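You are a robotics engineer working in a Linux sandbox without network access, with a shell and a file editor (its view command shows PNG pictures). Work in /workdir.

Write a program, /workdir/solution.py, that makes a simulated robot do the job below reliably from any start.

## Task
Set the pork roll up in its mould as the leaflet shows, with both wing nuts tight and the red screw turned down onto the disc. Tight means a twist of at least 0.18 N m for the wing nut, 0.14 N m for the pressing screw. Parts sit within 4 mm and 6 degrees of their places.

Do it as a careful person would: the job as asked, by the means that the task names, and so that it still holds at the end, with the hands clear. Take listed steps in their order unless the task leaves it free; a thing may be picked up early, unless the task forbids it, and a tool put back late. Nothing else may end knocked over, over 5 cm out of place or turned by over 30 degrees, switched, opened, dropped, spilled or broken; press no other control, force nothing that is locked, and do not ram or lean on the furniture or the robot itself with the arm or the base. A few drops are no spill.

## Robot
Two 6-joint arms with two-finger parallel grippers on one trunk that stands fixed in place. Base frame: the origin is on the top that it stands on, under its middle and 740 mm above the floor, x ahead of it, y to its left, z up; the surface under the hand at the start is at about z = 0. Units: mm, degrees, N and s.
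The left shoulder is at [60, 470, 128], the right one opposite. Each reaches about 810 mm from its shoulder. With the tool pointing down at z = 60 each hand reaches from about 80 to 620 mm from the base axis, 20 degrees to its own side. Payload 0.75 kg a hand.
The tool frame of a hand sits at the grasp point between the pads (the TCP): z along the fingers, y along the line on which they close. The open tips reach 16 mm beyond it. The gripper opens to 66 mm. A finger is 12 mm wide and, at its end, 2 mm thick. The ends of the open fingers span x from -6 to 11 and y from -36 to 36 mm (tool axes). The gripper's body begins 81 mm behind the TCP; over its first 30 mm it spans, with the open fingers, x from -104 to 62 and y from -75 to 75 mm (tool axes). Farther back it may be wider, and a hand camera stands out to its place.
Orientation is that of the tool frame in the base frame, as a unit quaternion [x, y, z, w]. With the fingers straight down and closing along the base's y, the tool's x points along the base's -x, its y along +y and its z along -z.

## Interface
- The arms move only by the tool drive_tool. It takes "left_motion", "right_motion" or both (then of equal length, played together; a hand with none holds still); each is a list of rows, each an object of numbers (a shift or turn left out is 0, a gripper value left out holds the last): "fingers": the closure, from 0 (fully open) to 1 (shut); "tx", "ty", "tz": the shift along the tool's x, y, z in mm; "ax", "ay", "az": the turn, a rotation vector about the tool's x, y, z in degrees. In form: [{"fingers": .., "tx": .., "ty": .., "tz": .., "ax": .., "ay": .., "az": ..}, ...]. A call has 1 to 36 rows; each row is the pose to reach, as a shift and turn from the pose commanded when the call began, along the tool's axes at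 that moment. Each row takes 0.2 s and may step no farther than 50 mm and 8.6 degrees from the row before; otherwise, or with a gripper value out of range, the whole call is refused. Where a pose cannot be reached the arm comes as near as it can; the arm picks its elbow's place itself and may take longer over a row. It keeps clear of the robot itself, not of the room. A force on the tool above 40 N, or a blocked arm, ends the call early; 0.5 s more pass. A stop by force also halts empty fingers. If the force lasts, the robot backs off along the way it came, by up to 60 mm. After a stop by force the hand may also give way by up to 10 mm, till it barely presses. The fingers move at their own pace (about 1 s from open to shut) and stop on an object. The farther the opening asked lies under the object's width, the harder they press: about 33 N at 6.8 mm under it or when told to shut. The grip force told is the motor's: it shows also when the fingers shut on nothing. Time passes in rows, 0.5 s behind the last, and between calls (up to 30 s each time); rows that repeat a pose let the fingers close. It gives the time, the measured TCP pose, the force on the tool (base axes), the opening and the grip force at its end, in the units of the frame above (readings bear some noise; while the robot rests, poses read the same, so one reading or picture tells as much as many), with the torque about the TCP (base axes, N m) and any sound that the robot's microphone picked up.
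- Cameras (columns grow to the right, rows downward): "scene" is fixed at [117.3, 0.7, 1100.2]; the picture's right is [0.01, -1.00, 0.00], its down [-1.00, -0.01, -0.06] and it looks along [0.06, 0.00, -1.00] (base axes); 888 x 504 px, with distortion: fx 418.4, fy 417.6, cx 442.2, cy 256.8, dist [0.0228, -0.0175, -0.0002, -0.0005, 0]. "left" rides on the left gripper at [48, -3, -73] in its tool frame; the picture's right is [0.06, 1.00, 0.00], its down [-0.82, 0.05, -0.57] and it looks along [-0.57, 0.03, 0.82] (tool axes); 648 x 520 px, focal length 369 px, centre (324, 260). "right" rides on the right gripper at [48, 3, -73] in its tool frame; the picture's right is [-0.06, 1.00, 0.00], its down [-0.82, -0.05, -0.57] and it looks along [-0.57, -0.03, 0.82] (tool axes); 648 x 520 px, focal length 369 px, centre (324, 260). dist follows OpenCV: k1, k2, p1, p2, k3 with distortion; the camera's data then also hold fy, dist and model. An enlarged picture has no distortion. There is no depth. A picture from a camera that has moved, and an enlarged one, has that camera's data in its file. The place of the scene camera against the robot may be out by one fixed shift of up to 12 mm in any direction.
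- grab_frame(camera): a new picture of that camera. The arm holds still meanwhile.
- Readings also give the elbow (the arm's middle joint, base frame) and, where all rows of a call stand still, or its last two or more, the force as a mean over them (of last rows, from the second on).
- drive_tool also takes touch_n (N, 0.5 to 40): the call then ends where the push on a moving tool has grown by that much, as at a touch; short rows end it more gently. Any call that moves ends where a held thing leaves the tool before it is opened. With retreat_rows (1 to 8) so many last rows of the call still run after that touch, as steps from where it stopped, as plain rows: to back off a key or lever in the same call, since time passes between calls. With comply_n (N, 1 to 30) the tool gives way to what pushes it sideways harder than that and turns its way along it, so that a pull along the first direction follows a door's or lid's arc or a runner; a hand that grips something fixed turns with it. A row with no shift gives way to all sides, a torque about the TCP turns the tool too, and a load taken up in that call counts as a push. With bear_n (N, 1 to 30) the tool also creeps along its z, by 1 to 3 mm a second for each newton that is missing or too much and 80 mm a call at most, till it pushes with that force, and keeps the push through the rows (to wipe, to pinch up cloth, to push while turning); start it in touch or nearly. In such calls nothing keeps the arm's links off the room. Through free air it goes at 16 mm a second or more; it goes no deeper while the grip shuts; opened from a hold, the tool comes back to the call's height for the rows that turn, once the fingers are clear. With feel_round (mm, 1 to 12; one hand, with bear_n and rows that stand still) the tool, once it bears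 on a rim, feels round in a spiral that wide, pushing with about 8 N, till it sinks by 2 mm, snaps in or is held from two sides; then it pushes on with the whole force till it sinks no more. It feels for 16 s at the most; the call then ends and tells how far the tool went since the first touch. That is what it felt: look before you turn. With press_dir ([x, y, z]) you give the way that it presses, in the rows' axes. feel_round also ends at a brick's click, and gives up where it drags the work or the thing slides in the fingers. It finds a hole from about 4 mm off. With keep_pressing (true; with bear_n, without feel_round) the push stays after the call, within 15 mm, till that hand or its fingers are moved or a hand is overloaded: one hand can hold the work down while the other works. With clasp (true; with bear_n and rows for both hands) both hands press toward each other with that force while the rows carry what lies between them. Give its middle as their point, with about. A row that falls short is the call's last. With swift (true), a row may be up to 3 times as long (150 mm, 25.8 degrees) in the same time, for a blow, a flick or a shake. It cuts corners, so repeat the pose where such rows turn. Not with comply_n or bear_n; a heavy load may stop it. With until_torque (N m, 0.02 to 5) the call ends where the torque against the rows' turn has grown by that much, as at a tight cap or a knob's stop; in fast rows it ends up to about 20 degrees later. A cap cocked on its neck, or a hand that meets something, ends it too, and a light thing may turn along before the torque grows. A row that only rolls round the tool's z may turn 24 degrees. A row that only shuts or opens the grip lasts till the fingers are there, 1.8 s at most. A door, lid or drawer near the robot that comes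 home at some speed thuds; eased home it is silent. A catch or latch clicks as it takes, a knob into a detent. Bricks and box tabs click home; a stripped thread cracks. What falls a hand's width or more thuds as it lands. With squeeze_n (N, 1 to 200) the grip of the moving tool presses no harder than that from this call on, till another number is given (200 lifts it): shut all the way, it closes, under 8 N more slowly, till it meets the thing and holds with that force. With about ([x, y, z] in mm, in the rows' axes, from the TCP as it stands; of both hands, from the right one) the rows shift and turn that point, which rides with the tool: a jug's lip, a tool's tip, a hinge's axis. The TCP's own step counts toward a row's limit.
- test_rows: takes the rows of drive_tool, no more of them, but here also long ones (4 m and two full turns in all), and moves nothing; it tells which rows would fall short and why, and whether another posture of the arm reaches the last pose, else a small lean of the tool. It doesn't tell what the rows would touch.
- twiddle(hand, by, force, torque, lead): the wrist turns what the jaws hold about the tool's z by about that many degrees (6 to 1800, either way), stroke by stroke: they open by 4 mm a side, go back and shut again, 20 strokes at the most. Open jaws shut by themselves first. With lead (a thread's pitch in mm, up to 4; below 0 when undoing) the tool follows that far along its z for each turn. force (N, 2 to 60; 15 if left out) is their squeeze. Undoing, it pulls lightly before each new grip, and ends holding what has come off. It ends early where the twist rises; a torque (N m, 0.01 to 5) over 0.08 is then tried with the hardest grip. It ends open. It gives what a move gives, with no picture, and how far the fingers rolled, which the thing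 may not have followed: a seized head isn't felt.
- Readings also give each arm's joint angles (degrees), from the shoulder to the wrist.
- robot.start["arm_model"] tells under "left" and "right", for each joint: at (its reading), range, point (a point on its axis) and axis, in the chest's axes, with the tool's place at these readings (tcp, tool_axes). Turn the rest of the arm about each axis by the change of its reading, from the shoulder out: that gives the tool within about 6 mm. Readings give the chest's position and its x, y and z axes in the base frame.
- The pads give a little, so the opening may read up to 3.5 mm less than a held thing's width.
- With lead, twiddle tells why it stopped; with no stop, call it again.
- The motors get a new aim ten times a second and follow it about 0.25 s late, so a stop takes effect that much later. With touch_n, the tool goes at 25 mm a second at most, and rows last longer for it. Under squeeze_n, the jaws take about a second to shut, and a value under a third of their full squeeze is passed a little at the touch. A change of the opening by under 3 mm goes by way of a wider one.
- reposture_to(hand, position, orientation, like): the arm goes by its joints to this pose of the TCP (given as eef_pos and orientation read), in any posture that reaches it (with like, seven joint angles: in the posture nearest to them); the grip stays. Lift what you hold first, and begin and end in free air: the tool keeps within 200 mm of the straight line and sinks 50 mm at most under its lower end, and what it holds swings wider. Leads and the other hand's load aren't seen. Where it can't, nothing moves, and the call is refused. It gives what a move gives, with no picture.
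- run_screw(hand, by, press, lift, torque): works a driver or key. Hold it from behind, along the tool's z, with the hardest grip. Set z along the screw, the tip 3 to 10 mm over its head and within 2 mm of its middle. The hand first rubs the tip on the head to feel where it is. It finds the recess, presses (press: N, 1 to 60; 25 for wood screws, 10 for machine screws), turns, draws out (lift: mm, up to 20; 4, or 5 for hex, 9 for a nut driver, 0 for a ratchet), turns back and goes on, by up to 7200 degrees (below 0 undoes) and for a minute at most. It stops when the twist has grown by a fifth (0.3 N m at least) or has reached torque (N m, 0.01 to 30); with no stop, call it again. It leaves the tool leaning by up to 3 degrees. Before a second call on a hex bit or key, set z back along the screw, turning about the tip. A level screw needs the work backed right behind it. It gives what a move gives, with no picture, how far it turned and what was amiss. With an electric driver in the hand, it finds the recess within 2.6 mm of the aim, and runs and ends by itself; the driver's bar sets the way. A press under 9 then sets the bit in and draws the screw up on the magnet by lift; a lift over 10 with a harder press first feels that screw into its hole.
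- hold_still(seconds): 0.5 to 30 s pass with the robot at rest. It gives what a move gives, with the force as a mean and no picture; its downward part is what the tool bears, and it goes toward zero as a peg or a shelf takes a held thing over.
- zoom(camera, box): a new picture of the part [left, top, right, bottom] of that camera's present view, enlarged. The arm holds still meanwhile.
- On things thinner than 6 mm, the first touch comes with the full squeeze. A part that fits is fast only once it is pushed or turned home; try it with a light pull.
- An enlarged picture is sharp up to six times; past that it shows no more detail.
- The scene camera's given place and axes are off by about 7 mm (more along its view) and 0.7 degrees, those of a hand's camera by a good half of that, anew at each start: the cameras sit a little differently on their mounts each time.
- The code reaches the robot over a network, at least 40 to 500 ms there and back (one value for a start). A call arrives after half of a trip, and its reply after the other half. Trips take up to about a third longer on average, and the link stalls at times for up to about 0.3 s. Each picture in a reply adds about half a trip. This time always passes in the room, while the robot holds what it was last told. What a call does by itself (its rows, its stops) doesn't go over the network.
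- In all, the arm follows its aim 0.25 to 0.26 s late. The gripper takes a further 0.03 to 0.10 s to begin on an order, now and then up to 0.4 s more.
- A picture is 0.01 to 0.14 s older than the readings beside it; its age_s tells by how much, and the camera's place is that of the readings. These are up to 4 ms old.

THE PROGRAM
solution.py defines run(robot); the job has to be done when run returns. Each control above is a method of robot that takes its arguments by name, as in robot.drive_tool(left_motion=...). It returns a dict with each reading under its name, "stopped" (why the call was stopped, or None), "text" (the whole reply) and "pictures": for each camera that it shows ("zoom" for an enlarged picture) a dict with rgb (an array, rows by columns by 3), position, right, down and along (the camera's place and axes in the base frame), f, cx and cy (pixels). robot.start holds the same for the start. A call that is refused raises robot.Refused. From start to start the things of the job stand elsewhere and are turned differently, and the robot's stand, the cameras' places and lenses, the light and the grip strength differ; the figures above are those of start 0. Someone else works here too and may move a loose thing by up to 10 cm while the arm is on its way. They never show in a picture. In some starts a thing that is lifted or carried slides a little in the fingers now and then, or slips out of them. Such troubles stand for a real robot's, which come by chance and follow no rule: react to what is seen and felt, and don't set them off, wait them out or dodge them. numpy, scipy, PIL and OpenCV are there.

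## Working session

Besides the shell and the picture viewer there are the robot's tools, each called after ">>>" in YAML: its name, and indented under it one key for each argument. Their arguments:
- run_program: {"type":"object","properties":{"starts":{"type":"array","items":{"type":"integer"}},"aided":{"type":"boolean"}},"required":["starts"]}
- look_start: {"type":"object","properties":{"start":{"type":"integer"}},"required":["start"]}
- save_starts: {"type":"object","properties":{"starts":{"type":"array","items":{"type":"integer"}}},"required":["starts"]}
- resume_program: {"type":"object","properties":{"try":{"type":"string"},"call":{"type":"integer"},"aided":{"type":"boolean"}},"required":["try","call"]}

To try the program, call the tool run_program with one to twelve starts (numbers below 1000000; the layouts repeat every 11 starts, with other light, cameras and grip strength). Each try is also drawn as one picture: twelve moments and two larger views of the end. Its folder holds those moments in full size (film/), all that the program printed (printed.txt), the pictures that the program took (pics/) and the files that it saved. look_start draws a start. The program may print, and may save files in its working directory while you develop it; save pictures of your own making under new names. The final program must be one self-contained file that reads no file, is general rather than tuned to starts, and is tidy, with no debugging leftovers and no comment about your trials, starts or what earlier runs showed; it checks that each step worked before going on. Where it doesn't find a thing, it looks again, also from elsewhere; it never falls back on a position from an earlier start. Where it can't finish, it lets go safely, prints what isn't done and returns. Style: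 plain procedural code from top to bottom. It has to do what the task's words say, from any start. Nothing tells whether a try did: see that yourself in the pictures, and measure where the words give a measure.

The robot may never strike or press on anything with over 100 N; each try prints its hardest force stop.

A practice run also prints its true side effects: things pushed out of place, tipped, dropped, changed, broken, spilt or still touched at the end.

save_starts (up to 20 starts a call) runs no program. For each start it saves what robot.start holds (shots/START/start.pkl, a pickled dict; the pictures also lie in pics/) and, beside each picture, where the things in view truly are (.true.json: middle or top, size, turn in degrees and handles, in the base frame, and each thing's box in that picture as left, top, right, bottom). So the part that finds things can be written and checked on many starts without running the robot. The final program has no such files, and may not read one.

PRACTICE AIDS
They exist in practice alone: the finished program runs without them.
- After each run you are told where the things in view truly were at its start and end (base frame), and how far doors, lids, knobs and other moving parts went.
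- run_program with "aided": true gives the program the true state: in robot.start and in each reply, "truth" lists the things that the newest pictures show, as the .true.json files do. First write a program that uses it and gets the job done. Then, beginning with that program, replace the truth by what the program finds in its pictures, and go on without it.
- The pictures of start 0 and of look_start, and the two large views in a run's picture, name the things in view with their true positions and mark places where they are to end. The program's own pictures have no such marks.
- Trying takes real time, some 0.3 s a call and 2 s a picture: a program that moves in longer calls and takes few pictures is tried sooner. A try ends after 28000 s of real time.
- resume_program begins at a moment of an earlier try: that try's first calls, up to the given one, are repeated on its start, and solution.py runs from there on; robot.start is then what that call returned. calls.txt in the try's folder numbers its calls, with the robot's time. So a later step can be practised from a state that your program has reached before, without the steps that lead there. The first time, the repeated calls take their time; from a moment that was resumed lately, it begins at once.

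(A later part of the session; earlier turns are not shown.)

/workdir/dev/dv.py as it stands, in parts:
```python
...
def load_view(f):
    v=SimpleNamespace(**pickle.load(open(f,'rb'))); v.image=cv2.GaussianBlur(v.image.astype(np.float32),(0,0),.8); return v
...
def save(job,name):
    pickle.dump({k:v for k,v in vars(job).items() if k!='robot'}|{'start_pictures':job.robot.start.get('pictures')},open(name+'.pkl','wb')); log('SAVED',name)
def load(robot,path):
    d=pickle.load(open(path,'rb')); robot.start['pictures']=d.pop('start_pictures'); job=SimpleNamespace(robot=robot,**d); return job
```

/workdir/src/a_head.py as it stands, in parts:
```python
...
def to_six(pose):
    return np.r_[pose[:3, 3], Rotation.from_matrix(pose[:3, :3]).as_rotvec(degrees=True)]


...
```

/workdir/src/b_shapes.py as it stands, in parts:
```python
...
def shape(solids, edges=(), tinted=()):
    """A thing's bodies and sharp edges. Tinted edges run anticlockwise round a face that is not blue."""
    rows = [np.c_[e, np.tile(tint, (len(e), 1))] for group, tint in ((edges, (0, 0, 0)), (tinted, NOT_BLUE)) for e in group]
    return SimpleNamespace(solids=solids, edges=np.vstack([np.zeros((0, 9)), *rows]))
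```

```bash
cd /workdir; ls; wc -l src/*.py dev/*.py; cat solution.py; cat src/a_head.py src/b_shapes.py src/b2_parts.py
```

```text
dev
pics
runs
shots
solution.py
src
start0
v
   70 src/a_head.py
   49 src/b2_parts.py
   48 src/b_shapes.py
  135 src/c_fit.py
  233 src/d_arm.py
  133 src/e_look.py
   45 dev/dv.py
   30 dev/kin0.py
   41 dev/lib0.py
   12 dev/sheet.py
   37 dev/t1.py
   16 dev/t2.py
   20 dev/t3.py
   32 dev/t4.py
   21 dev/t5.py
   15 dev/t6.py
   57 dev/t7.py
   61 dev/vis0.py
 1055 total
import sys; sys.path.insert(0,'/workdir/dev')
from dv import *
def run(robot):
    job=new_job(robot); true_things(job)
    for h in HANDS: park(job,h)
    for h in HANDS:
        t=time.time(); calibrate(job,h); log(h,len(job.sightings[h]),job.error[h],[to_six(inv(job.mount[h])@m) for m in job.mounts_seen[h]],time.time()-t)
        for s in job.sightings[h]:
            log(to_six(inv(job.base.pose)@correction(h,s.joints,job.error[h])@s.told@from_six(job.error[h][12:])@s.base))
        for th in job.things:
            if th.kind in('base','block') or th.pose[1,3]*SIDE[h]<0: continue
            c=th.pose[:3,3]; top=corners_of(th)[:,2].max(); az=heading(c-shoulder(h)); n=0
            for dy,lean,up in((0,0,45),(70,-30,40),(-70,-30,40),(130,-15,30),(-130,20,50)):
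                g=downward((c[0],c[1],top+up),az+dy,lean)@shift(x=15); q=joints_to_read(job,h,g)
                if in_reach(q) and clearance(job,h,[q],66)>12:
                    travel(job,h,g); v=look(job,h,corners_of(th)); log('view',th.kind,v.n)
        park(job,h)
    save(job,'cal')
"""Sets a pork roll up in its mould: tube, roll, disc, crossbar, wing nuts, pressing screw.

Units are mm and degrees. Poses are 4x4 matrices in the frame of the table; a part's own
frame has its origin in the middle of its foot, z up and x along its length.
"""
from types import SimpleNamespace

import cv2
import numpy as np
from numpy.linalg import inv, norm
from scipy.optimize import least_squares
from scipy.spatial import ConvexHull
from scipy.spatial.transform import Rotation

HANDS = ("left", "right")
OTHER = {"left": "right", "right": "left"}
SIDE = {"left": 1, "right": -1}


# ---------------------------------------------------------------- poses

def frame(position=(0, 0, 0), axes=np.eye(3)):
    pose = np.eye(4)
    pose[:3, :3], pose[:3, 3] = axes, position
    return pose


def shift(x=0, y=0, z=0):
    return frame((x, y, z))


def spin(axis, degrees):
    c, s = np.cos(np.radians(degrees)), np.sin(np.radians(degrees))
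    i, j = {"x": (1, 2), "y": (2, 0), "z": (0, 1)}[axis]
    pose = np.eye(4)
    pose[i, i], pose[i, j], pose[j, i], pose[j, j] = c, -s, s, c
    return pose


def from_six(six):
    """The pose for a shift and a rotation vector."""
    return frame(six[:3], cv2.Rodrigues(np.radians(np.array(six[3:6], float)))[0])


def to_six(pose):
    return np.r_[pose[:3, 3], Rotation.from_matrix(pose[:3, :3]).as_rotvec(degrees=True)]


def carried(pose, points):
    return np.asarray(points, float) @ pose[:3, :3].T + pose[:3, 3]


def heading(vector):
    return np.degrees(np.arctan2(vector[1], vector[0]))


def wrapped(degrees, period=360):
    return (degrees + period / 2) % period - period / 2


def tilt(pose):
    """The angle between a pose's z and the vertical."""
    return np.degrees(np.arccos(np.clip(pose[2, 2], -1, 1)))


def downward(position, yaw=0, lean=0):
    """A tool pose with the fingers down and the camera looking toward yaw."""
    return shift(*position) @ spin("z", yaw) @ spin("y", 180 + lean)


# ---------------------------------------------------------------- shapes

def solid(corners, tint=None, outline=True):
    """A convex body. Its tint weighs red, green and blue so that it stands out from its ground."""
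    hull = ConvexHull(corners)
    return SimpleNamespace(corners=hull.points[hull.vertices], tint=tint, outline=outline,
                           planes=np.unique(hull.equations.round(5), axis=0))


def turned(profile, x=0, sides=40):
    """The corners of a round body from its (radius, height) pairs."""
    angles = np.arange(sides) * 2 * np.pi / sides
    return [(x + r * np.cos(a), r * np.sin(a), z) for r, z in profile for a in angles]


def box(half_x, half_y, low, high):
    return [(x, y, z) for x in (-half_x, half_x) for y in (-half_y, half_y) for z in (low, high)]


def rounded_box(half, radius):
    angles = np.radians([0, 30, 60, 90])
    ball = np.array([(np.cos(a) * np.cos(b), np.sin(a) * np.cos(b), np.sin(b)) for a in angles for b in angles])
    corner = np.array(half) - radius + radius * ball
    return np.vstack([corner * signs for signs in box(1, 1, -1, 1)])


def circle(radius, z, x=0, count=36):
    """Points on a sharp edge, each with the edge's direction."""
    a = (np.arange(count) + 0.5) * 2 * np.pi / count
    return np.c_[x + radius * np.cos(a), radius * np.sin(a), 0 * a + z, -np.sin(a), np.cos(a), 0 * a]


def line(start, end, count):
    start, way = np.array(start, float), np.subtract(end, start)
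    return np.c_[start + np.outer((np.arange(count) + 0.5) / count, way), np.tile(way / norm(way), (count, 1))]


def rectangle(half_x, half_y, z, spacing=4):
    corners = [(half_x, -half_y, z), (half_x, half_y, z), (-half_x, half_y, z), (-half_x, -half_y, z)]
    return np.vstack([line(corners[i - 1], corners[i], int(2 * (half_x, half_y)[i % 2] / spacing)) for i in range(4)])


def shape(solids, edges=(), tinted=()):
    """A thing's bodies and sharp edges. Tinted edges run anticlockwise round a face that is not blue."""
    rows = [np.c_[e, np.tile(tint, (len(e), 1))] for group, tint in ((edges, (0, 0, 0)), (tinted, NOT_BLUE)) for e in group]
    return SimpleNamespace(solids=solids, edges=np.vstack([np.zeros((0, 9)), *rows]))


BRASS, RED, GREEN, NOT_BLUE = (0.6, 0.2, -1), (1, -1, 0), (0, 0.6, -1), (1.4, 0, -1.4)
POST_X, PLATE_TOP, SHOULDER, STUD_TOP = 56, 14, 147, 166
TUBE_LENGTH, ROLL_LENGTH, DISC_HEIGHT, BAR_HEIGHT = 110, 100, 26.5, 10


def wing(side):
    return carried(spin("z", 90 - 90 * side) @ shift(13, 0, 13.5) @ spin("y", 22), rounded_box((4.5, 2, 10.5), 1.9))


SHAPES = {
    "base": shape(
        [solid(box(85, 55, 3, 12.7), outline=False), solid(turned([(36, 12), (36, 20)]), outline=False)]
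        + [solid(turned([(7.4, 14), (7.4, 146.6)], x)) for x in (-POST_X, POST_X)]
        + [solid(turned([(3.9, 147), (3.9, 165), (3, 166)], x), outline=False) for x in (-POST_X, POST_X)],
        [circle(32.2, 21.5), circle(36, 21.5)]
        + [circle(r, z, x, 20) for x in (-POST_X, POST_X) for r, z in ((7.4, 146.65), (3, STUD_TOP))],
        [rectangle(85, 55, 12.7)]),
    "tube": shape([solid(turned([(29.5, 0), (29.5, TUBE_LENGTH)]))], [circle(28, TUBE_LENGTH, 0, 60), circle(29.5, TUBE_LENGTH, 0, 60)]),
    "roll": shape([solid(turned([(21, 0), (25, 4), (25, 96), (21, ROLL_LENGTH)]), GREEN)]),
    "disc": shape([solid(turned([(26, 0), (26, 3)]), outline=False), solid(turned([(9, 3), (9, DISC_HEIGHT)]))],
                  [circle(26, 3, 0, 72), circle(8.5, DISC_HEIGHT)]),
    "crossbar": shape([solid(box(72, 14, 0, BAR_HEIGHT), outline=False)],
                      [rectangle(72, 14, BAR_HEIGHT, 3), circle(6.5, BAR_HEIGHT, 0, 24),
                       circle(5, BAR_HEIGHT, -POST_X, 20), circle(5, BAR_HEIGHT, POST_X, 20)]),
    "nut": shape([solid(turned([(9, 0), (9, 13)]), BRASS), solid(wing(1), BRASS), solid(wing(-1), BRASS)],
                 [circle(4.2, 13, 0, 20)]),
    "screw": shape([solid(turned([(6, 0), (6, 57)]), outline=False), solid(rounded_box((29, 7.5, 8), 3) + (0, 0, 64), RED)]),
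    "block": shape([solid(box(35, 35, 0, 36))]),
}


def finger_edges(opening):
    """The fingers' edges that a hand's own camera sees, in the tool frame."""
    edges = []
    for side in (1, -1):
        far, near, root, back, flank = [(x, side * (opening / 2 + y), z) for x, y, z in (
            (-1.55, 0.08, 16.3), (8.37, 0.08, 16.3), (-22.1, 5.85, -40), (8.37, 1.97, 16.3), (13.65, 13.6, -10))]
        edges += [line(far, root, 40), line(far, near, 8)[1:-1], line(back, flank, 25)[1:]]
    return shape([], edges)


def finger_screens(opening, tool):
    """The bodies of the fingers, each with its place, as they block the view."""
    blade = [(x, y, 16.5) for x in (-1.6, 8.4) for y in (0, 2.1)] + [(x, y, -30) for x in (-18.5, 17.8) for y in (4.8, 23)]
    heel = [(x, y, z) for x, z in ((-19, -30), (18, -30), (30, -43), (32, -70), (-30, -70)) for y in (6, 27)]
    return [(solid(np.multiply(corners, (1, side, 1))), tool @ shift(y=side * opening / 2))
            for side in (1, -1) for corners in (blade, heel)]
```

```bash
cd /workdir; cat src/c_fit.py src/d_arm.py
```

```text
# ---------------------------------------------------------------- fitting shapes to pictures

def pixels(view, points):
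    """Where points of the table frame lie in a view."""
    p = carried(inv(view.pose), points)
    return view.centre + view.f * p[:, :2] / np.maximum(p[:, 2:], 1)


def in_picture(view, spots, margin):
    return np.all((spots > margin) & (spots < np.array(view.image.shape[1::-1]) - margin), axis=1)


def blocked(points, eye, body, grow):
    """Which points a convex body, grown by so much, hides from the eye."""
    height = points @ body.planes[:, :3].T + body.planes[:, 3] - grow
    slope = (eye - points) @ body.planes[:, :3].T
    cross = -height / np.where(abs(slope) < 1e-9, 1e-9, slope)
    enter = np.where(slope < 0, cross, 0).max(axis=1, initial=0)
    leave = np.where(slope >= 0, cross, 1).min(axis=1, initial=1)
    return enter < leave


def outline(view, pose, body, spacing):
    """Points on a convex body's silhouette, anticlockwise, as rows of point, direction and tint."""
    spots = pixels(view, carried(pose, body.corners))
    order = cv2.convexHull(spots.astype(np.float32), clockwise=True, returnPoints=False).ravel()
    order = np.r_[order, order[0]]
    corners, run = body.corners[order], np.r_[0, np.cumsum(norm(np.diff(spots[order], axis=0), axis=1))]
    at = np.arange(1, run[-1], max(spacing, run[-1] / 300))
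    i = np.searchsorted(run, at) - 1
    way = corners[i + 1] - corners[i]
    points = corners[i] + way * ((at - run[i]) / (run[i + 1] - run[i]))[:, None]
    return np.c_[points, way / norm(way, axis=1)[:, None], np.tile(body.tint or (0, 0, 0), (len(at), 1))]


def visible_edges(view, form, pose, screens):
    """The shape's edge points that the view can show, as rows of point, direction and tint."""
    eye = (inv(pose) @ view.pose)[:3, 3]
    groups = [(form.edges, None)] + [(outline(view, pose, b, 6), b) for b in form.solids if b.outline]
    rows = []
    for edge, owner in groups:
        points, seen = edge[:, :3], np.ones(len(edge), bool)
        for body in form.solids:
            if body is not owner:
                alike = owner and owner.tint and owner.tint == body.tint
                seen &= ~blocked(points + 2 * (points - eye) if alike else points, eye, body, -0.2)
        rows.append(edge[seen])
    rows = np.vstack(rows)
    rows = rows[in_picture(view, pixels(view, carried(pose, rows[:, :3])), 3)]
    for body, place in [*screens, *view.screens]:
        rows = rows[~blocked(carried(inv(place) @ pose, rows[:, :3]), (inv(place) @ view.pose)[:3, 3], body, 0.5)]
    return rows


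def edge_pixels(view, pose, rows):
    """The pixels of edge points and the edges' outward normals there."""
    spots = pixels(view, carried(pose, rows[:, :3]))
    along = pixels(view, carried(pose, rows[:, :3] + 0.1 * rows[:, 3:6])) - spots
    return spots, along[:, ::-1] * (-1, 1) / (norm(along, axis=1)[:, None] + 1e-9)


def contrast(view, spots, normals, tints, offsets):
    """How sharply the picture changes at these offsets along each normal."""
    grid = spots[:, None] + offsets[:, None] * normals[:, None] - 0.5
    along = normals[:, None, ::-1] * (1, -1)
    colours = sum(cv2.remap(view.image, (grid + k * along).astype(np.float32), None, cv2.INTER_LINEAR,
                            borderMode=cv2.BORDER_REPLICATE) for k in (-1, 0, 1)) / 3
    change = colours[:, :-2] - colours[:, 2:]
    return np.where(tints.any(axis=1)[:, None], 2 * np.einsum("ijk,ik->ij", change, tints), norm(change, axis=2))


def nearest_edges(view, spots, normals, tints, reach):
    """For each pixel, the offset of the likeliest edge along its normal, and whether there is one."""
    offsets = np.arange(-reach - 1.5, reach + 1.6, 0.5)
    strength, offsets = contrast(view, spots, normals, tints, offsets), offsets[2:-2]
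    left, middle, right = strength[:, :-2], strength[:, 1:-1], strength[:, 2:]
    peak = (middle >= left) & (middle > right) & (middle > 5)
    score = np.sqrt(middle * peak) * np.exp(-0.5 * (offsets / reach) ** 2)
    best = np.arange(len(spots)), score.argmax(axis=1)
    fine = 0.25 * (left[best] - right[best]) / np.minimum(left[best] - 2 * middle[best] + right[best], -1e-6)
    return offsets[best[1]] + np.clip(fine, -0.5, 0.5), peak[best]


def best_shift(view, form, pose, screens, reach):
    """The shift in the picture, within reach pixels, that lays the shape's edges on the picture's."""
    rows = visible_edges(view, form, pose, screens)
    if len(rows) < 10:
        return np.zeros(2)
    spots, normals = edge_pixels(view, pose, rows)
    stride = max(1, reach / 20)
    smooth = cv2.GaussianBlur(view.image, (0, 0), stride)
    slope_x, slope_y = (cv2.Sobel(smooth, cv2.CV_32F, *d) * stride / 8 for d in ((1, 0), (0, 1)))
    shifts = np.stack(np.meshgrid(*[np.arange(-reach, reach + 0.1, stride)] * 2), axis=-1).reshape(-1, 2)
    grid = (spots + shifts[:, None] - 0.5).astype(np.float32)
    change = -(cv2.remap(slope_x, grid, None, cv2.INTER_NEAREST) * normals[:, :1]
               + cv2.remap(slope_y, grid, None, cv2.INTER_NEAREST) * normals[:, 1:])
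    strength = np.where(rows[:, 6:].any(axis=1), 2 * (change * rows[:, 6:]).sum(axis=2), norm(change, axis=2))
    return shifts[np.clip(strength, 0, 20).sum(axis=1).argmax()]


def fit(views, form, pose, doubt, screens=(), reaches=(10, 7, 5, 3, 2), pivot=np.eye(4)):
    """Moves a shape till its edges lie on those in the views.

    doubt tells how far the given pose may be out, as shifts and turns about the pivot in the shape's
    frame. The result holds the pose, the share of edge points that were found, and its information.
    """
    six, prior = np.zeros(6), np.diag(1 / np.square(doubt, dtype=float))
    moved = lambda change: pose @ pivot @ from_six(change) @ inv(pivot)
    information, share, count = prior, 0, 0
    for reach in reaches:
        targets, count = [], 0
        for view in views:
            rows = visible_edges(view, form, moved(six), screens)
            if len(rows):
                spots, normals = edge_pixels(view, moved(six), rows)
                offsets, found = nearest_edges(view, spots, normals, rows[:, 6:], reach)
                targets.append((view, rows[found, :3], (spots + offsets[:, None] * normals)[found], normals[found]))
                count += len(rows)
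        if count < 10:
            return SimpleNamespace(pose=pose, share=0, count=count, information=prior)

        def misses(change):
            place = moved(change)
            return np.concatenate([((pixels(v, carried(place, p)) - q) * n).sum(axis=1) for v, p, q, n in targets])

        for scale in (1, 0.5, 0.3, 0.3):
            miss = misses(six)
            slopes = np.array([(misses(six + 0.01 * e) - miss) / 0.01 for e in np.eye(6)]).T
            weights = 1 / (1 + (miss / (scale * reach)) ** 2) ** 2 / max(1, reach / 2) ** 2
            information = slopes.T @ (slopes * weights[:, None]) + prior
            six = six - np.linalg.solve(information, slopes.T @ (weights * miss) + prior @ six)
        share = np.sum(abs(misses(six)) < 1.2) / count
    return SimpleNamespace(pose=moved(six), share=share, count=count, information=information)


# ---------------------------------------------------------------- the arms' geometry

UPPER_ARM, FOREARM, WRIST, TIP = np.array([60, 0, 300]), 300, 200, 16.3
JOINT_LOW, JOINT_HIGH = np.array([-172, -100, 28, -172, 12, -171]), np.array([172, 66, 172, 172, 122, 171])
JOINT_PLAY = np.array([0.1, 0.5, 0.3, 0.2, 0.2, 0.15])


def shoulder(hand):
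    return np.array([60, 470 * SIDE[hand], 128])


def links(hand, joints):
    """The poses of elbow, wrist and tool for six joint angles."""
    turn = -SIDE[hand]
    elbow = shift(*shoulder(hand)) @ spin("z", turn * joints[0]) @ spin("y", joints[1]) @ shift(*UPPER_ARM)
    wrist = elbow @ spin("y", joints[2]) @ shift(z=FOREARM) @ spin("z", turn * joints[3])
    return elbow, wrist, wrist @ spin("y", joints[4]) @ spin("z", turn * joints[5]) @ shift(z=WRIST)


def joints_for(hand, tool):
    """The joint angles for a tool pose, with the elbow up. Beyond reach the arm is stretched."""
    turn, upper = -SIDE[hand], norm(UPPER_ARM)
    wrist = tool[:3, 3] - WRIST * tool[:3, 2] - shoulder(hand)
    span, crook = norm(wrist), np.degrees(np.arctan2(UPPER_ARM[0], UPPER_ARM[2]))
    corner = lambda a, b, c: np.degrees(np.arccos(np.clip((a * a + b * b - c * c) / (2 * a * b), -1, 1)))
    lift = np.degrees(np.arccos(wrist[2] / span)) - corner(upper, span, FOREARM) - crook
    bend = 180 - corner(upper, FOREARM, span) + crook
    rest = inv(spin("z", heading(wrist)) @ spin("y", lift + bend)) @ tool
    return np.array([turn * heading(wrist), lift, bend, turn * heading(rest[:3, 2]), tilt(rest),
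                     turn * heading(rest[2, :3] * (-1, 1, 1))])


def joints_to_read(job, hand, tool):
    """The joint readings at which the tool truly has this pose."""
    error = job.error[hand]
    return joints_for(hand, inv(from_six(error[6:12])) @ tool) - error[:6]


def correction(hand, joints, error):
    """What turns a pose that the motors tell into the true one, for joint offsets and a misplaced stand."""
    return from_six(error[6:12]) @ links(hand, joints + error[:6])[2] @ inv(links(hand, joints)[2])


def in_reach(joints):
    return bool(np.all((joints > JOINT_LOW) & (joints < JOINT_HIGH)))


def read_joints(job, hand):
    return np.delete(job.reading[hand + "_joint angles"], 2)


def read_tool(job, hand):
    return frame(job.reading[hand + "_eef_pos"], Rotation.from_quat(job.reading[hand + "_orientation"]).as_matrix())


def tool_pose(job, hand):
    return correction(hand, read_joints(job, hand), job.error[hand]) @ read_tool(job, hand)


def opening(job, hand):
    return job.reading[hand + "_opening"]


# ---------------------------------------------------------------- clearance

BODY_BALLS = np.array([(x, y, -94, 14) for x in (-12, 12) for y in np.linspace(-63, 63, 7)]
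                      + [(50, 0, -76, 15), (-80, -9, -119, 31), (-80, 9, -119, 31), (-42, 0, -122, 18)]
                      + [(0, 0, z, 42) for z in (-135, -170, -205)])
FIXTURES = [(solid(turned([(r, 0), (r, top)], sides=12)), shift(x, y)) for x, y, r, top in (
    (0, 0, 58, 45), (0, 0, 32, 700), (60, 470, 100, 20), (60, 470, 58, 150), (60, -470, 100, 20), (60, -470, 58, 150))]


def arm_balls(job, hand, joints, gap):
    """Balls (x, y, z, radius) that fill the gripper, the forearm and what the hand holds."""
    error = job.error[hand]
    elbow, wrist, tool = (from_six(error[6:12]) @ link for link in links(hand, joints + error[:6]))
    fingers = [(3.4 - 0.08 * d + k * (3.5 + 0.12 * d), side * (gap / 2 + 1 + 0.27 * d), TIP - d, 1.5 + 0.17 * d)
               for d in (3, 10, 20, 33, 50, 68) for k in (-1, 0, 1) for side in (1, -1)]
    balls = np.vstack([fingers, BODY_BALLS])
    balls[:, :3] = carried(tool, balls[:, :3])
    forearm = np.c_[np.linspace(wrist[:3, 3], elbow[:3, 3], 7), np.full(7, 36)]
    if not job.held[hand]:
        return np.vstack([balls, forearm])
    load = filling(job.held[hand].kind)
    return np.vstack([balls, forearm, np.c_[carried(tool @ job.held[hand].in_hand, load[:, :3]), load[:, 3]]])


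def filling(kind):
    """Balls that roughly fill a part, in its own frame."""
    ring = lambda radius, heights, ball: [(*p, ball) for p in turned([(radius - ball, z) for z in heights], sides=12)]
    return np.array({"tube": ring(29.5, np.linspace(5, 105, 8), 6), "roll": ring(25, np.linspace(6, 94, 7), 6),
                     "disc": ring(26, [3], 3), "nut": [(-13, 0, 16, 8), (13, 0, 16, 8), (0, 0, 8, 9)],
                     "crossbar": [(x, y, 5, 6) for x in np.linspace(-67, 67, 13) for y in (-9, 9)],
                     "screw": [(0, 0, z, 6) for z in range(6, 60, 10)] + [(x, 0, 64, 8) for x in (-22, -11, 11, 22)]}[kind])


def bodies(job, without=()):
    """The bodies of all things whose places are known, each with its place."""
    return [(body, thing.pose) for thing in job.things if thing.pose is not None and not any(thing is t for t in without)
            for body in SHAPES[thing.kind].solids]


def clearance(job, hand, postures, gap, without=()):
    """The least room that the arm and its load have in these postures, leaving out the table."""
    balls = np.vstack([arm_balls(job, hand, joints, gap) for joints in postures])
    other = arm_balls(job, OTHER[hand], read_joints(job, OTHER[hand]), 66)
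    room = (norm(balls[:, None, :3] - other[:, :3], axis=2) - balls[:, 3:] - other[:, 3]).min() - 15
    for body, place in FIXTURES + bodies(job, [*without, job.held[hand]]):
        near = carried(inv(place), balls[:, :3])
        close = np.all((near > body.corners.min(axis=0) - 90) & (near < body.corners.max(axis=0) + 90), axis=1)
        if close.any():
            room = min(room, ((near[close] @ body.planes[:, :3].T + body.planes[:, 3]).max(axis=1) - balls[close, 3]).min())
    return min(room, 40)


# ---------------------------------------------------------------- moving

class Trouble(Exception):
    """A step did not work."""


def call(job, control, **arguments):
    reply = getattr(job.robot, control)(**arguments)
    if "left_eef_pos" in reply:
        job.reading = reply
    return reply


def drive(job, hand, aims, fingers=None, **options):
    """Sends poses, as the motors tell them, as rows. Gives the reason if the call stopped early."""
    rows = [dict(zip(("tx", "ty", "tz", "ax", "ay", "az"), to_six(inv(job.aim[hand]) @ aim).round(3).tolist())) for aim in aims]
    for row, gap in zip(rows, fingers or ()):
        row["fingers"] = float(np.clip(1 - gap / 66, 0, 1))
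    stopped = call(job, "drive_tool", **{hand + "_motion": rows}, **options)["stopped"]
    lag = to_six(inv(aims[-1]) @ read_tool(job, hand))
    lost = stopped or "bear_n" in options or "comply_n" in options or norm(lag[:3]) > 14 or norm(lag[3:]) > 4
    job.aim[hand] = read_tool(job, hand) if lost else aims[-1]
    return stopped


def set_fingers(job, hand, gap, **options):
    drive(job, hand, [job.aim[hand]] * 2, [gap] * 2, **options)


def between(hand, postures, stride):
    """Postures along a way through the given ones, so close that each step is a row."""
    steps = [postures[0]]
    for start, end in zip(postures, postures[1:]):
        probes = [links(hand, q)[2] for q in np.linspace(start, end, 9)]
        moves = np.array([to_six(inv(a) @ b) for a, b in zip(probes, probes[1:])])
        count = 8 * max(norm(moves[:, :3], axis=1).max() / stride, norm(moves[:, 3:], axis=1).max() / 7)
        steps += list(np.linspace(start, end, int(count) + 2)[1:])
    return steps


def follow(job, hand, postures, **options):
    aims = [links(hand, joints)[2] for joints in postures]
    for first in range(0, len(aims), 35):
        rows = aims[first:first + 35]
        stopped = drive(job, hand, rows + rows[-1:], **options)
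        if stopped:
            return stopped
        if norm(read_tool(job, hand)[:3, 3] - rows[-1][:3, 3]) > 14:
            return "the arm fell short"
    return None


def straight(job, hand, start, end, stride):
    """The postures along a straight line between two tool poses."""
    way = to_six(inv(start) @ end)
    count = int(max(norm(way[:3]) / stride, norm(way[3:]) / 6)) + 1
    return [joints_to_read(job, hand, start @ from_six(way * k / count)) for k in range(1, count + 1)]


def aimed_pose(job, hand):
    return correction(hand, read_joints(job, hand), job.error[hand]) @ job.aim[hand]


def slide(job, hand, goal, stride=15, **options):
    """Moves the tool straight to a pose. Gives the reason if it stopped early."""
    return follow(job, hand, straight(job, hand, aimed_pose(job, hand), goal, stride), **options)


def travel(job, hand, goal):
    """Moves the tool to a pose by the lowest way that keeps well clear of everything."""
    start, gap = aimed_pose(job, hand), opening(job, hand)
    first, last = joints_for(hand, job.aim[hand]), joints_to_read(job, hand, goal)
    at_ends = [clearance(job, hand, [q], gap) for q in (first, last)]
    tucks = [0, 12, 25]
    best = None
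    for height in (0, 120, 160, 200, 230, 260, 290, 320):
        rise, fall = ([q for q in straight(job, hand, end, shift(z=max(0, height - end[2, 3])) @ end, 25) if in_reach(q)]
                      for end in (start, goal))
        rise, fall = [first] + rise, fall[::-1] + [last]
        for tuck in tucks:
            middle = (rise[-1] + fall[0]) / 2 + np.array([0, -1, 1, 0, 0, 0]) * tuck
            way = between(hand, rise + [middle] * (tuck > 0) + fall, 25 if job.held[hand] else 40)
            ends = [min(20, min(at_ends[0] + norm(way_point - start[:3, 3]) / 5, at_ends[1] + norm(way_point - goal[:3, 3]) / 5) - 3)
                    for way_point in (links(hand, q + job.error[hand][:6])[2][:3, 3] for q in way)]
            spare = min(clearance(job, hand, [q], gap) - need for q, need in zip(way, ends))
            if (not tuck or in_reach(middle)) and (best is None or spare > best[0]):
                best = spare, way
            if best[0] >= 0:
                break
        if best[0] >= 0:
            break
    if best[0] < -12:
        raise Trouble(f"the {hand} hand has no clear way")
    stopped = follow(job, hand, best[1][1:])
    if stopped:
        raise Trouble(f"the {hand} hand was stopped on its way: {stopped}")


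def settle(job, hand, goal, within=0.6, tries=10):
    """Nudges the tool through the joints' friction till it rests at the goal. Gives what is left sideways."""
    joints = joints_to_read(job, hand, goal)
    target = links(hand, joints)[2]
    slopes = np.array([to_six(inv(target) @ links(hand, joints + 0.1 * e)[2]) / 0.1 for e in np.eye(6)]).T
    bias = np.zeros(6)
    for attempt in range(tries + 1):
        miss = to_six(inv(read_tool(job, hand)) @ target)
        off = target[:3, :3] @ miss[:3]
        if attempt == tries or (norm(off[:2]) < within and abs(off[2]) < 2 * within and norm(miss[3:]) < 0.7):
            break
        miss[3:] /= 2
        bias += np.clip(0.7 * miss, -2, 2) * (attempt > 0)
        push = slopes @ (JOINT_PLAY * np.tanh(np.linalg.solve(slopes, miss) / 0.07))
        drive(job, hand, [target @ from_six(bias + 0.8 * push)] * 2 + [target @ from_six(bias)])
    if attempt:
        job.aim[hand] = target
    return norm(off[:2])
```

```bash
cd /workdir; cat src/e_look.py dev/dv.py; cat runs/011_start4/log.txt | head -80
```

```text
# ---------------------------------------------------------------- looking

def told_pose(picture):
    axes = Rotation.from_matrix(np.c_[picture["right"], picture["down"], picture["along"]]).as_matrix()
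    return frame(picture["position"], axes)


def make_view(job, camera, picture):
    view = SimpleNamespace(camera=camera, told=told_pose(picture), pose=told_pose(picture), f=picture["f"], screens=[],
                           centre=np.array([picture["cx"], picture["cy"]]),
                           image=cv2.GaussianBlur(picture["rgb"].astype(np.float32), (0, 0), 0.8))
    if camera in HANDS:
        view.joints, view.tool = read_joints(job, camera), tool_pose(job, camera)
        view.pose = correction(camera, view.joints, job.error[camera]) @ view.told @ from_six(job.error[camera][12:])
        view.screens = finger_screens(opening(job, camera), view.tool)
    return view


def look(job, camera, points=None, margin=25, most=3):
    """A new view from a camera, enlarged up to so many times round the points if any are given."""
    if points is None:
        return make_view(job, camera, call(job, "grab_frame", camera=camera)["pictures"][camera])
    whole = make_view(job, camera, job.robot.start["pictures"][camera])
    if camera in HANDS:
        whole.pose = whole.tool @ job.mount[camera] @ from_six(job.error[camera][12:])
    size = np.array(whole.image.shape[1::-1])
    spots = np.clip(pixels(whole, points), 0, size)
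    half = size / 2 * np.clip(((np.ptp(spots, axis=0) + 2 * margin) / size).max(), 1 / most, 0.99)
    middle = np.clip((spots.min(axis=0) + spots.max(axis=0)) / 2, half, size - half)
    window = [int(round(v)) for v in (*(middle - half), *(middle + half))]
    return make_view(job, camera, call(job, "zoom", camera=camera, box=window)["pictures"]["zoom"])


def corners_of(thing, pose=None):
    return carried(thing.pose if pose is None else pose, np.vstack([b.corners for b in SHAPES[thing.kind].solids]))


def shifted_in(view, pose, point, by):
    """The pose moved across the line of sight so that a point of it shifts by so many pixels."""
    depth = carried(inv(view.pose) @ pose, point)[2]
    return shift(*(view.pose[:3, :2] @ by * depth / view.f)) @ pose


# ---------------------------------------------------------------- calibrating the arms on the mould's base

ERROR_DOUBT = np.array([1.5, 1, 1, 4, 2, 4] + [12] * 3 + [0.7] * 3 + [6] * 3 + [0.5] * 3)
SIGHTING_FLOOR = np.diag(np.square([0.25] * 3 + [0.05] * 3))
SIGHTING_POSES = ((130, 0, 250, 0, 0), (120, -55, 245, 0, 0), (250, -40, 230, -12, 10), (320, 0, 235, -20, 0),
                  (240, 35, 230, -10, -10), (120, 55, 245, 0, 0), (95, 105, 235, 0, 0), (70, 0, 235, 18, 0),
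                  (95, -105, 235, 0, 0), (170, -20, 215, -25, -12), (190, 20, 280, 5, 12))


def solve_errors(job, hand):
    """Fits the joints' offsets, the stand's place and the camera's mount to all sightings so far."""
    def misses(error):
        mount, parts = from_six(error[12:]), [error / ERROR_DOUBT]
        for s in job.sightings[hand]:
            camera = correction(hand, s.joints, error) @ s.told @ mount
            parts.append(s.weight @ to_six(inv(job.base.pose) @ camera @ s.base))
        parts += [to_six(inv(seen) @ job.mount[hand] @ mount) / 0.4 for seen in job.mounts_seen[hand]]
        return np.concatenate(parts)

    job.error[hand] = least_squares(misses, job.error[hand], loss="soft_l1", f_scale=2, x_scale=ERROR_DOUBT).x


def sight_base(job, view, reach=0):
    """Measures where the base lies in a hand's view, and keeps that for the calibration."""
    form, pose, screens = SHAPES["base"], job.base.pose, bodies(job, [job.base])
    screens = [] if reach else screens
    if reach:
        by = best_shift(view, form, pose, screens, reach)
        pose = view.pose @ from_six([0, 0, 0, *np.degrees(by[::-1] * (-1, 1) / view.f), 0]) @ inv(view.pose) @ pose
    result = fit([view], form, pose, [15] * 3 + [4] * 3, screens, (14, 10, 8, 6, 4, 3, 2) if reach else (5, 3, 2))
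    if result.share < 0.6 or result.count < 120:
        return False
    weight = np.linalg.cholesky(inv(inv(result.information) + SIGHTING_FLOOR)).T
    job.sightings[view.camera].append(SimpleNamespace(joints=view.joints, told=view.told, weight=weight,
                                                      base=inv(view.pose) @ result.pose))
    solve_errors(job, view.camera)
    return True


def sight_fingers(job, view):
    """Measures how the camera sits on its gripper, from the open fingers in its view."""
    bare = SimpleNamespace(**{**vars(view), "screens": []})
    form = finger_edges(66)
    tries = [view.tool @ shift(z=depth) for depth in (-8, -4, 0, 4, 8)]
    tries = [shifted_in(bare, pose, (3, 0, TIP), best_shift(bare, form, pose, [], 40)) for pose in tries]
    result = max((fit([bare], form, pose, [8] * 3 + [0.5] * 3) for pose in tries), key=lambda r: r.share)
    if result.share > 0.8:
        job.mounts_seen[view.camera].append(inv(result.pose) @ view.pose)


def calibrate(job, hand):
    """Looks at the base from all round, so that the hand's true pose follows from its readings."""
    centre = job.base.pose[:3, 3]
    toward = heading(shoulder(hand) - centre)
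    for distance, bearing, height, lean, roll in SIGHTING_POSES:
        position = carried(shift(*centre) @ spin("z", toward + bearing), (distance, 0, height))
        goal = downward(position, toward + bearing + 180, lean) @ spin("x", roll)
        joints = joints_to_read(job, hand, goal)
        if not in_reach(joints) or clearance(job, hand, [joints], 66) < 22:
            continue
        travel(job, hand, goal)
        known = len(job.sightings[hand])
        if len(job.mounts_seen[hand]) < 2:
            view = look(job, hand)
            sight_fingers(job, view)
        else:
            view = look(job, hand, corners_of(job.base))
        sight_base(job, view, 70 if known < 2 else 25)
    if len(job.sightings[hand]) < 4 or not job.mounts_seen[hand]:
        raise Trouble(f"the {hand} camera does not make out the base or its fingers")


def park(job, hand):
    travel(job, hand, downward((370, 470 * SIDE[hand], 255)))


def new_job(robot):
    job = SimpleNamespace(robot=robot, reading=robot.start, things=[], held={h: None for h in HANDS},
                          error={h: np.zeros(18) for h in HANDS}, sightings={h: [] for h in HANDS},
                          mounts_seen={h: [] for h in HANDS})
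    job.aim = {h: read_tool(job, h) for h in HANDS}
    job.mount = {h: inv(job.aim[h]) @ told_pose(robot.start["pictures"][h]) for h in HANDS}
    return job


def new_thing(job, kind, pose=None):
    job.things.append(SimpleNamespace(kind=kind, pose=pose, in_hand=None))
    return job.things[-1]


import glob,pickle,time,os,sys
FILES=sorted(glob.glob('/workdir/src/*.py'))
FILES=[f for f in FILES if not f.endswith('b2_parts.py')]; FILES.insert(2,'/workdir/src/b2_parts.py')
def source(): return ''.join(open(f).read() for f in FILES)
for f in FILES: exec(compile(open(f).read(),f,'exec'))
np.set_printoptions(precision=2, suppress=True, linewidth=200)
NAMES={'mould base':'base','mould tube':'tube','wrapped pork roll':'roll','pressing disc':'disc','mould crossbar':'crossbar','wing nut':'nut','pressing screw':'screw','screw block':'block'}
DV=SimpleNamespace(n=0,f=None,views=[],t0=time.time())
def log(*a):
    if DV.f is None: DV.f=open('log.txt','w')
    print(f'[{DV.n}]',*a,file=DV.f,flush=True)
def draw(view,form,pose,screens=(),k=1.0,crop=None,img=None):
    if img is None: img=cv2.resize(np.clip(view.image,0,255).astype(np.uint8),None,fx=k,fy=k,interpolation=cv2.INTER_CUBIC)
    rows=visible_edges(view,form,pose,screens)
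    if len(rows):
        u,n=edge_pixels(view,pose,rows); d,f=nearest_edges(view,u,n,rows[:,6:],2)
        for p,ok in zip(u,f&(abs(d)<1.2)): cv2.circle(img,tuple(int(v) for v in np.round((p*k-.5)*4)),5,(255,0,255) if ok else (0,255,255),-1,cv2.LINE_AA,2)
        if crop:
            c=(u.min(0)+u.max(0))/2*k; x,y=int(max(0,min(img.shape[1]-crop,c[0]-crop/2))),int(max(0,min(img.shape[0]-crop,c[1]-crop/2))); img=img[y:y+crop,x:x+crop]
    return img
_call=call
def call(job,control,**a):
    r=_call(job,control,**a); DV.n+=1
    if r.get('stopped'): log('STOP',control,r['stopped'])
    for k in r:
        if 'sound' in k or 'heard' in k: log('SOUND',k,r[k])
    if r.get('pictures'): DV.truth=r.get('truth'); DV.pic=list(r['pictures'].values())[0]
    return r
_look=look
def look(job,*a,**k):
    v=_look(job,*a,**k); v.n=DV.n; v.truth=getattr(DV,'truth',None)
    os.makedirs('views',exist_ok=True); pickle.dump({**vars(v),'image':DV.pic['rgb'],'things':[(t.kind,t.pose) for t in job.things]},open(f'views/{DV.n:04d}.pkl','wb'))
    return v
def load_view(f):
    v=SimpleNamespace(**pickle.load(open(f,'rb'))); v.image=cv2.GaussianBlur(v.image.astype(np.float32),(0,0),.8); return v
def true_things(job):
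    for t in job.robot.start['truth']:
        if t['name'] in NAMES:
            th=new_thing(job,NAMES[t['name']],shift(*t['centre'][:2],t['foot_top_z'][0])@spin('z',t['yaw']))
    job.base=get(job,'base')
def get(job,kind,i=0): return [t for t in job.things if t.kind==kind][i]
def save(job,name):
    pickle.dump({k:v for k,v in vars(job).items() if k!='robot'}|{'start_pictures':job.robot.start.get('pictures')},open(name+'.pkl','wb')); log('SAVED',name)
def load(robot,path):
    d=pickle.load(open(path,'rb')); robot.start['pictures']=d.pop('start_pictures'); job=SimpleNamespace(robot=robot,**d); return job
[16] left 7 [-0.24  0.18 -0.06  0.96 -0.13  0.32 -1.3   1.75 -1.17  0.38 -0.17  0.1  -1.89  0.15 -1.01 -0.33  0.23  0.01] [array([-1.95, -0.39, -1.19, -0.3 ,  0.43,  0.14]), array([-1.93, -0.4 , -1.17, -0.3 ,  0.43,  0.14])] 27.479713439941406
[16] [-1.07 -0.46  1.06 -0.01  0.04  0.1 ]
[16] [-0.67  0.17  0.71 -0.11  0.08 -0.03]
[16] [ 0.03  0.08 -0.1  -0.   -0.    0.15]
[16] [ 5.75  2.29 -3.18  0.43 -0.85 -0.23]
[16] [-0.13 -0.49  0.17  0.03  0.05 -0.08]
[16] [ 0.07 -0.03 -0.19 -0.05 -0.05  0.01]
[16] [ 0.46  0.15 -0.19 -0.03 -0.01 -0.02]
[18] view tube 18
[20] view tube 20
[22] view tube 22
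[24] view tube 24
[26] view roll 26
[28] view roll 28
[30] view roll 30
[32] view roll 32
[35] view roll 35
[58] right 11 [ 0.06 -0.02 -0.37  0.03 -0.42  3.11 -1.98 -0.51 -1.46 -0.11  0.14 -0.04 -1.04 -5.34 -8.07 -0.19 -0.39  0.21] [array([-0.92, -5.43, -7.86, -0.11, -0.52,  0.07]), array([-0.9 , -5.5 , -7.87, -0.16, -0.52,  0.08])] 42.77683973312378
[58] [ 0.23 -0.14  0.53 -0.04  0.   -0.01]
[58] [ 0.11 -0.25  0.27  0.04 -0.02  0.04]
[58] [ 0.11 -0.1   0.02  0.18  0.03  0.  ]
[58] [-0.71  0.21 -0.16  0.03  0.03  0.08]
[58] [-0.65 -0.01 -0.35  0.04  0.01 -0.01]
[58] [ 0.11  0.11 -0.02  0.01  0.02 -0.07]
[58] [ 0.45  0.08 -0.09 -0.02  0.02 -0.1 ]
[58] [ 0.12  0.01  0.15 -0.02 -0.06  0.03]
[58] [ 0.12 -0.1   0.05 -0.05 -0.02 -0.06]
[58] [-0.28  0.07 -0.03 -0.05  0.02  0.12]
[58] [-0.28  0.03 -0.51 -0.03  0.01 -0.01]
[60] view crossbar 60
[62] view crossbar 62
[64] view crossbar 64
[66] view crossbar 66
[68] view nut 68
[70] view nut 70
[72] view nut 72
[75] view nut 75
[77] view nut 77
[79] view nut 79
[81] view nut 81
[84] view nut 84
[87] view nut 87
[89] view screw 89
[91] view screw 91
[93] view screw 93
[96] view screw 96
[99] view screw 99
[100] SAVED cal
```

View /workdir/start0/pics/000_scene.png

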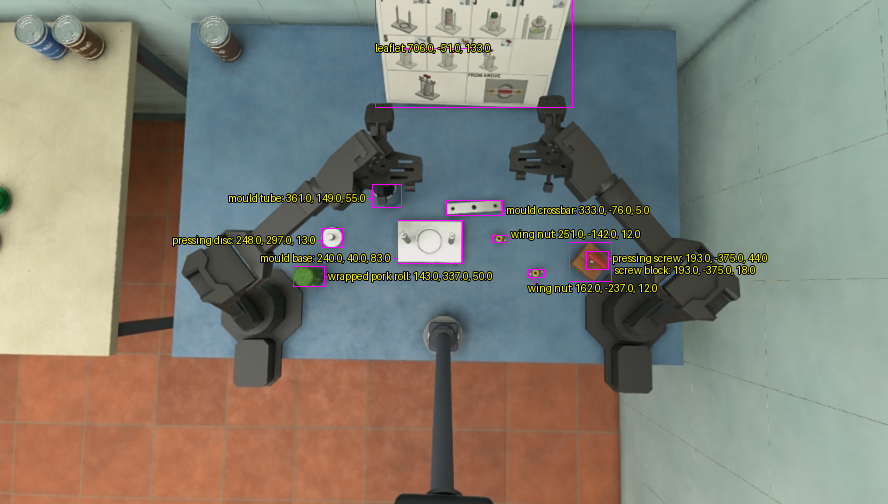

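```bash
cd /workdir; cat > dev/t8.py <<'E'
import sys; sys.path.insert(0,'/workdir/dev')
from dv import *
from PIL import Image
R='/workdir/runs/011_start4/'
V={}
for l in open(R+'log.txt'):
    p=l.split()
    if len(p)>2 and p[1]=='view': V.setdefault(p[2],[]).append(load_view(R+f'views/{int(p[3]):04d}.pkl'))
job=SimpleNamespace(**pickle.load(open(R+'cal.pkl','rb')))
def mosaic(ims,n,out,w=None):
    h=max(i.shape[0] for i in ims); ww=max(i.shape[1] for i in ims); rows=(len(ims)+n-1)//n
    M=np.zeros((rows*h,n*ww,3),np.uint8)
    for k,i in enumerate(ims): M[k//n*h:k//n*h+i.shape[0],k%n*ww:k%n*ww+i.shape[1]]=i
    if w: M=cv2.resize(M,None,fx=w/M.shape[1],fy=w/M.shape[1],interpolation=cv2.INTER_AREA)
    Image.fromarray(M).save(out)
if __name__=='__main__':
    for k in V: print(k,[(v.n,v.image.shape,round(v.f)) for v in V[k]])
    mosaic([v.image.astype(np.uint8) for v in V['tube']+V['roll'][:4]],4,'/workdir/v/a.png',1500)
    mosaic([v.image.astype(np.uint8) for v in V['nut'][:8]+V['screw'][:4]],4,'/workdir/v/b.png',1500)
    print([(t.kind,to_six(t.pose)) for t in job.things])
E
python3 dev/t8.py
```

```text
tube [(18, (520, 648, 3), 767), (20, (520, 648, 3), 729), (22, (520, 648, 3), 754), (24, (520, 648, 3), 964)]
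roll [(26, (520, 648, 3), 839), (28, (520, 648, 3), 781), (30, (520, 648, 3), 770), (32, (520, 648, 3), 677), (35, (520, 648, 3), 1072)]
crossbar [(60, (520, 648, 3), 518), (62, (520, 648, 3), 572), (64, (520, 648, 3), 453), (66, (520, 648, 3), 492)]
nut [(68, (520, 648, 3), 1102), (70, (520, 648, 3), 1102), (72, (520, 648, 3), 1102), (75, (520, 648, 3), 1106), (77, (520, 648, 3), 1106), (79, (520, 648, 3), 1106), (81, (520, 648, 3), 1106), (84, (520, 648, 3), 1106), (87, (520, 648, 3), 1106)]
screw [(89, (520, 648, 3), 1102), (91, (520, 648, 3), 758), (93, (520, 648, 3), 799), (96, (520, 648, 3), 952), (99, (520, 648, 3), 1026)]
[('tube', array([ 348.,  158.,    0.,   -0.,   -0., -122.])), ('roll', array([145., 249.,   0.,  -0.,  -0., -92.])), ('disc', array([139., 352.,   0.,   0.,   0., -75.])), ('crossbar', array([ 131., -204.,    0.,    0.,    0.,  -70.])), ('nut', array([ 339., -206.,    0.,    0.,    0.,  -81.])), ('nut', array([ 200., -354.,    0.,    0.,    0.,  -83.])), ('screw', array([ 314., -455.,    8.,   -0.,   -0., -117.])), ('base', array([240., -60.,   0.,   0.,   0., -90.])), ('block', array([ 314., -455.,    0.,   -0.,   -0., -117.]))]
```

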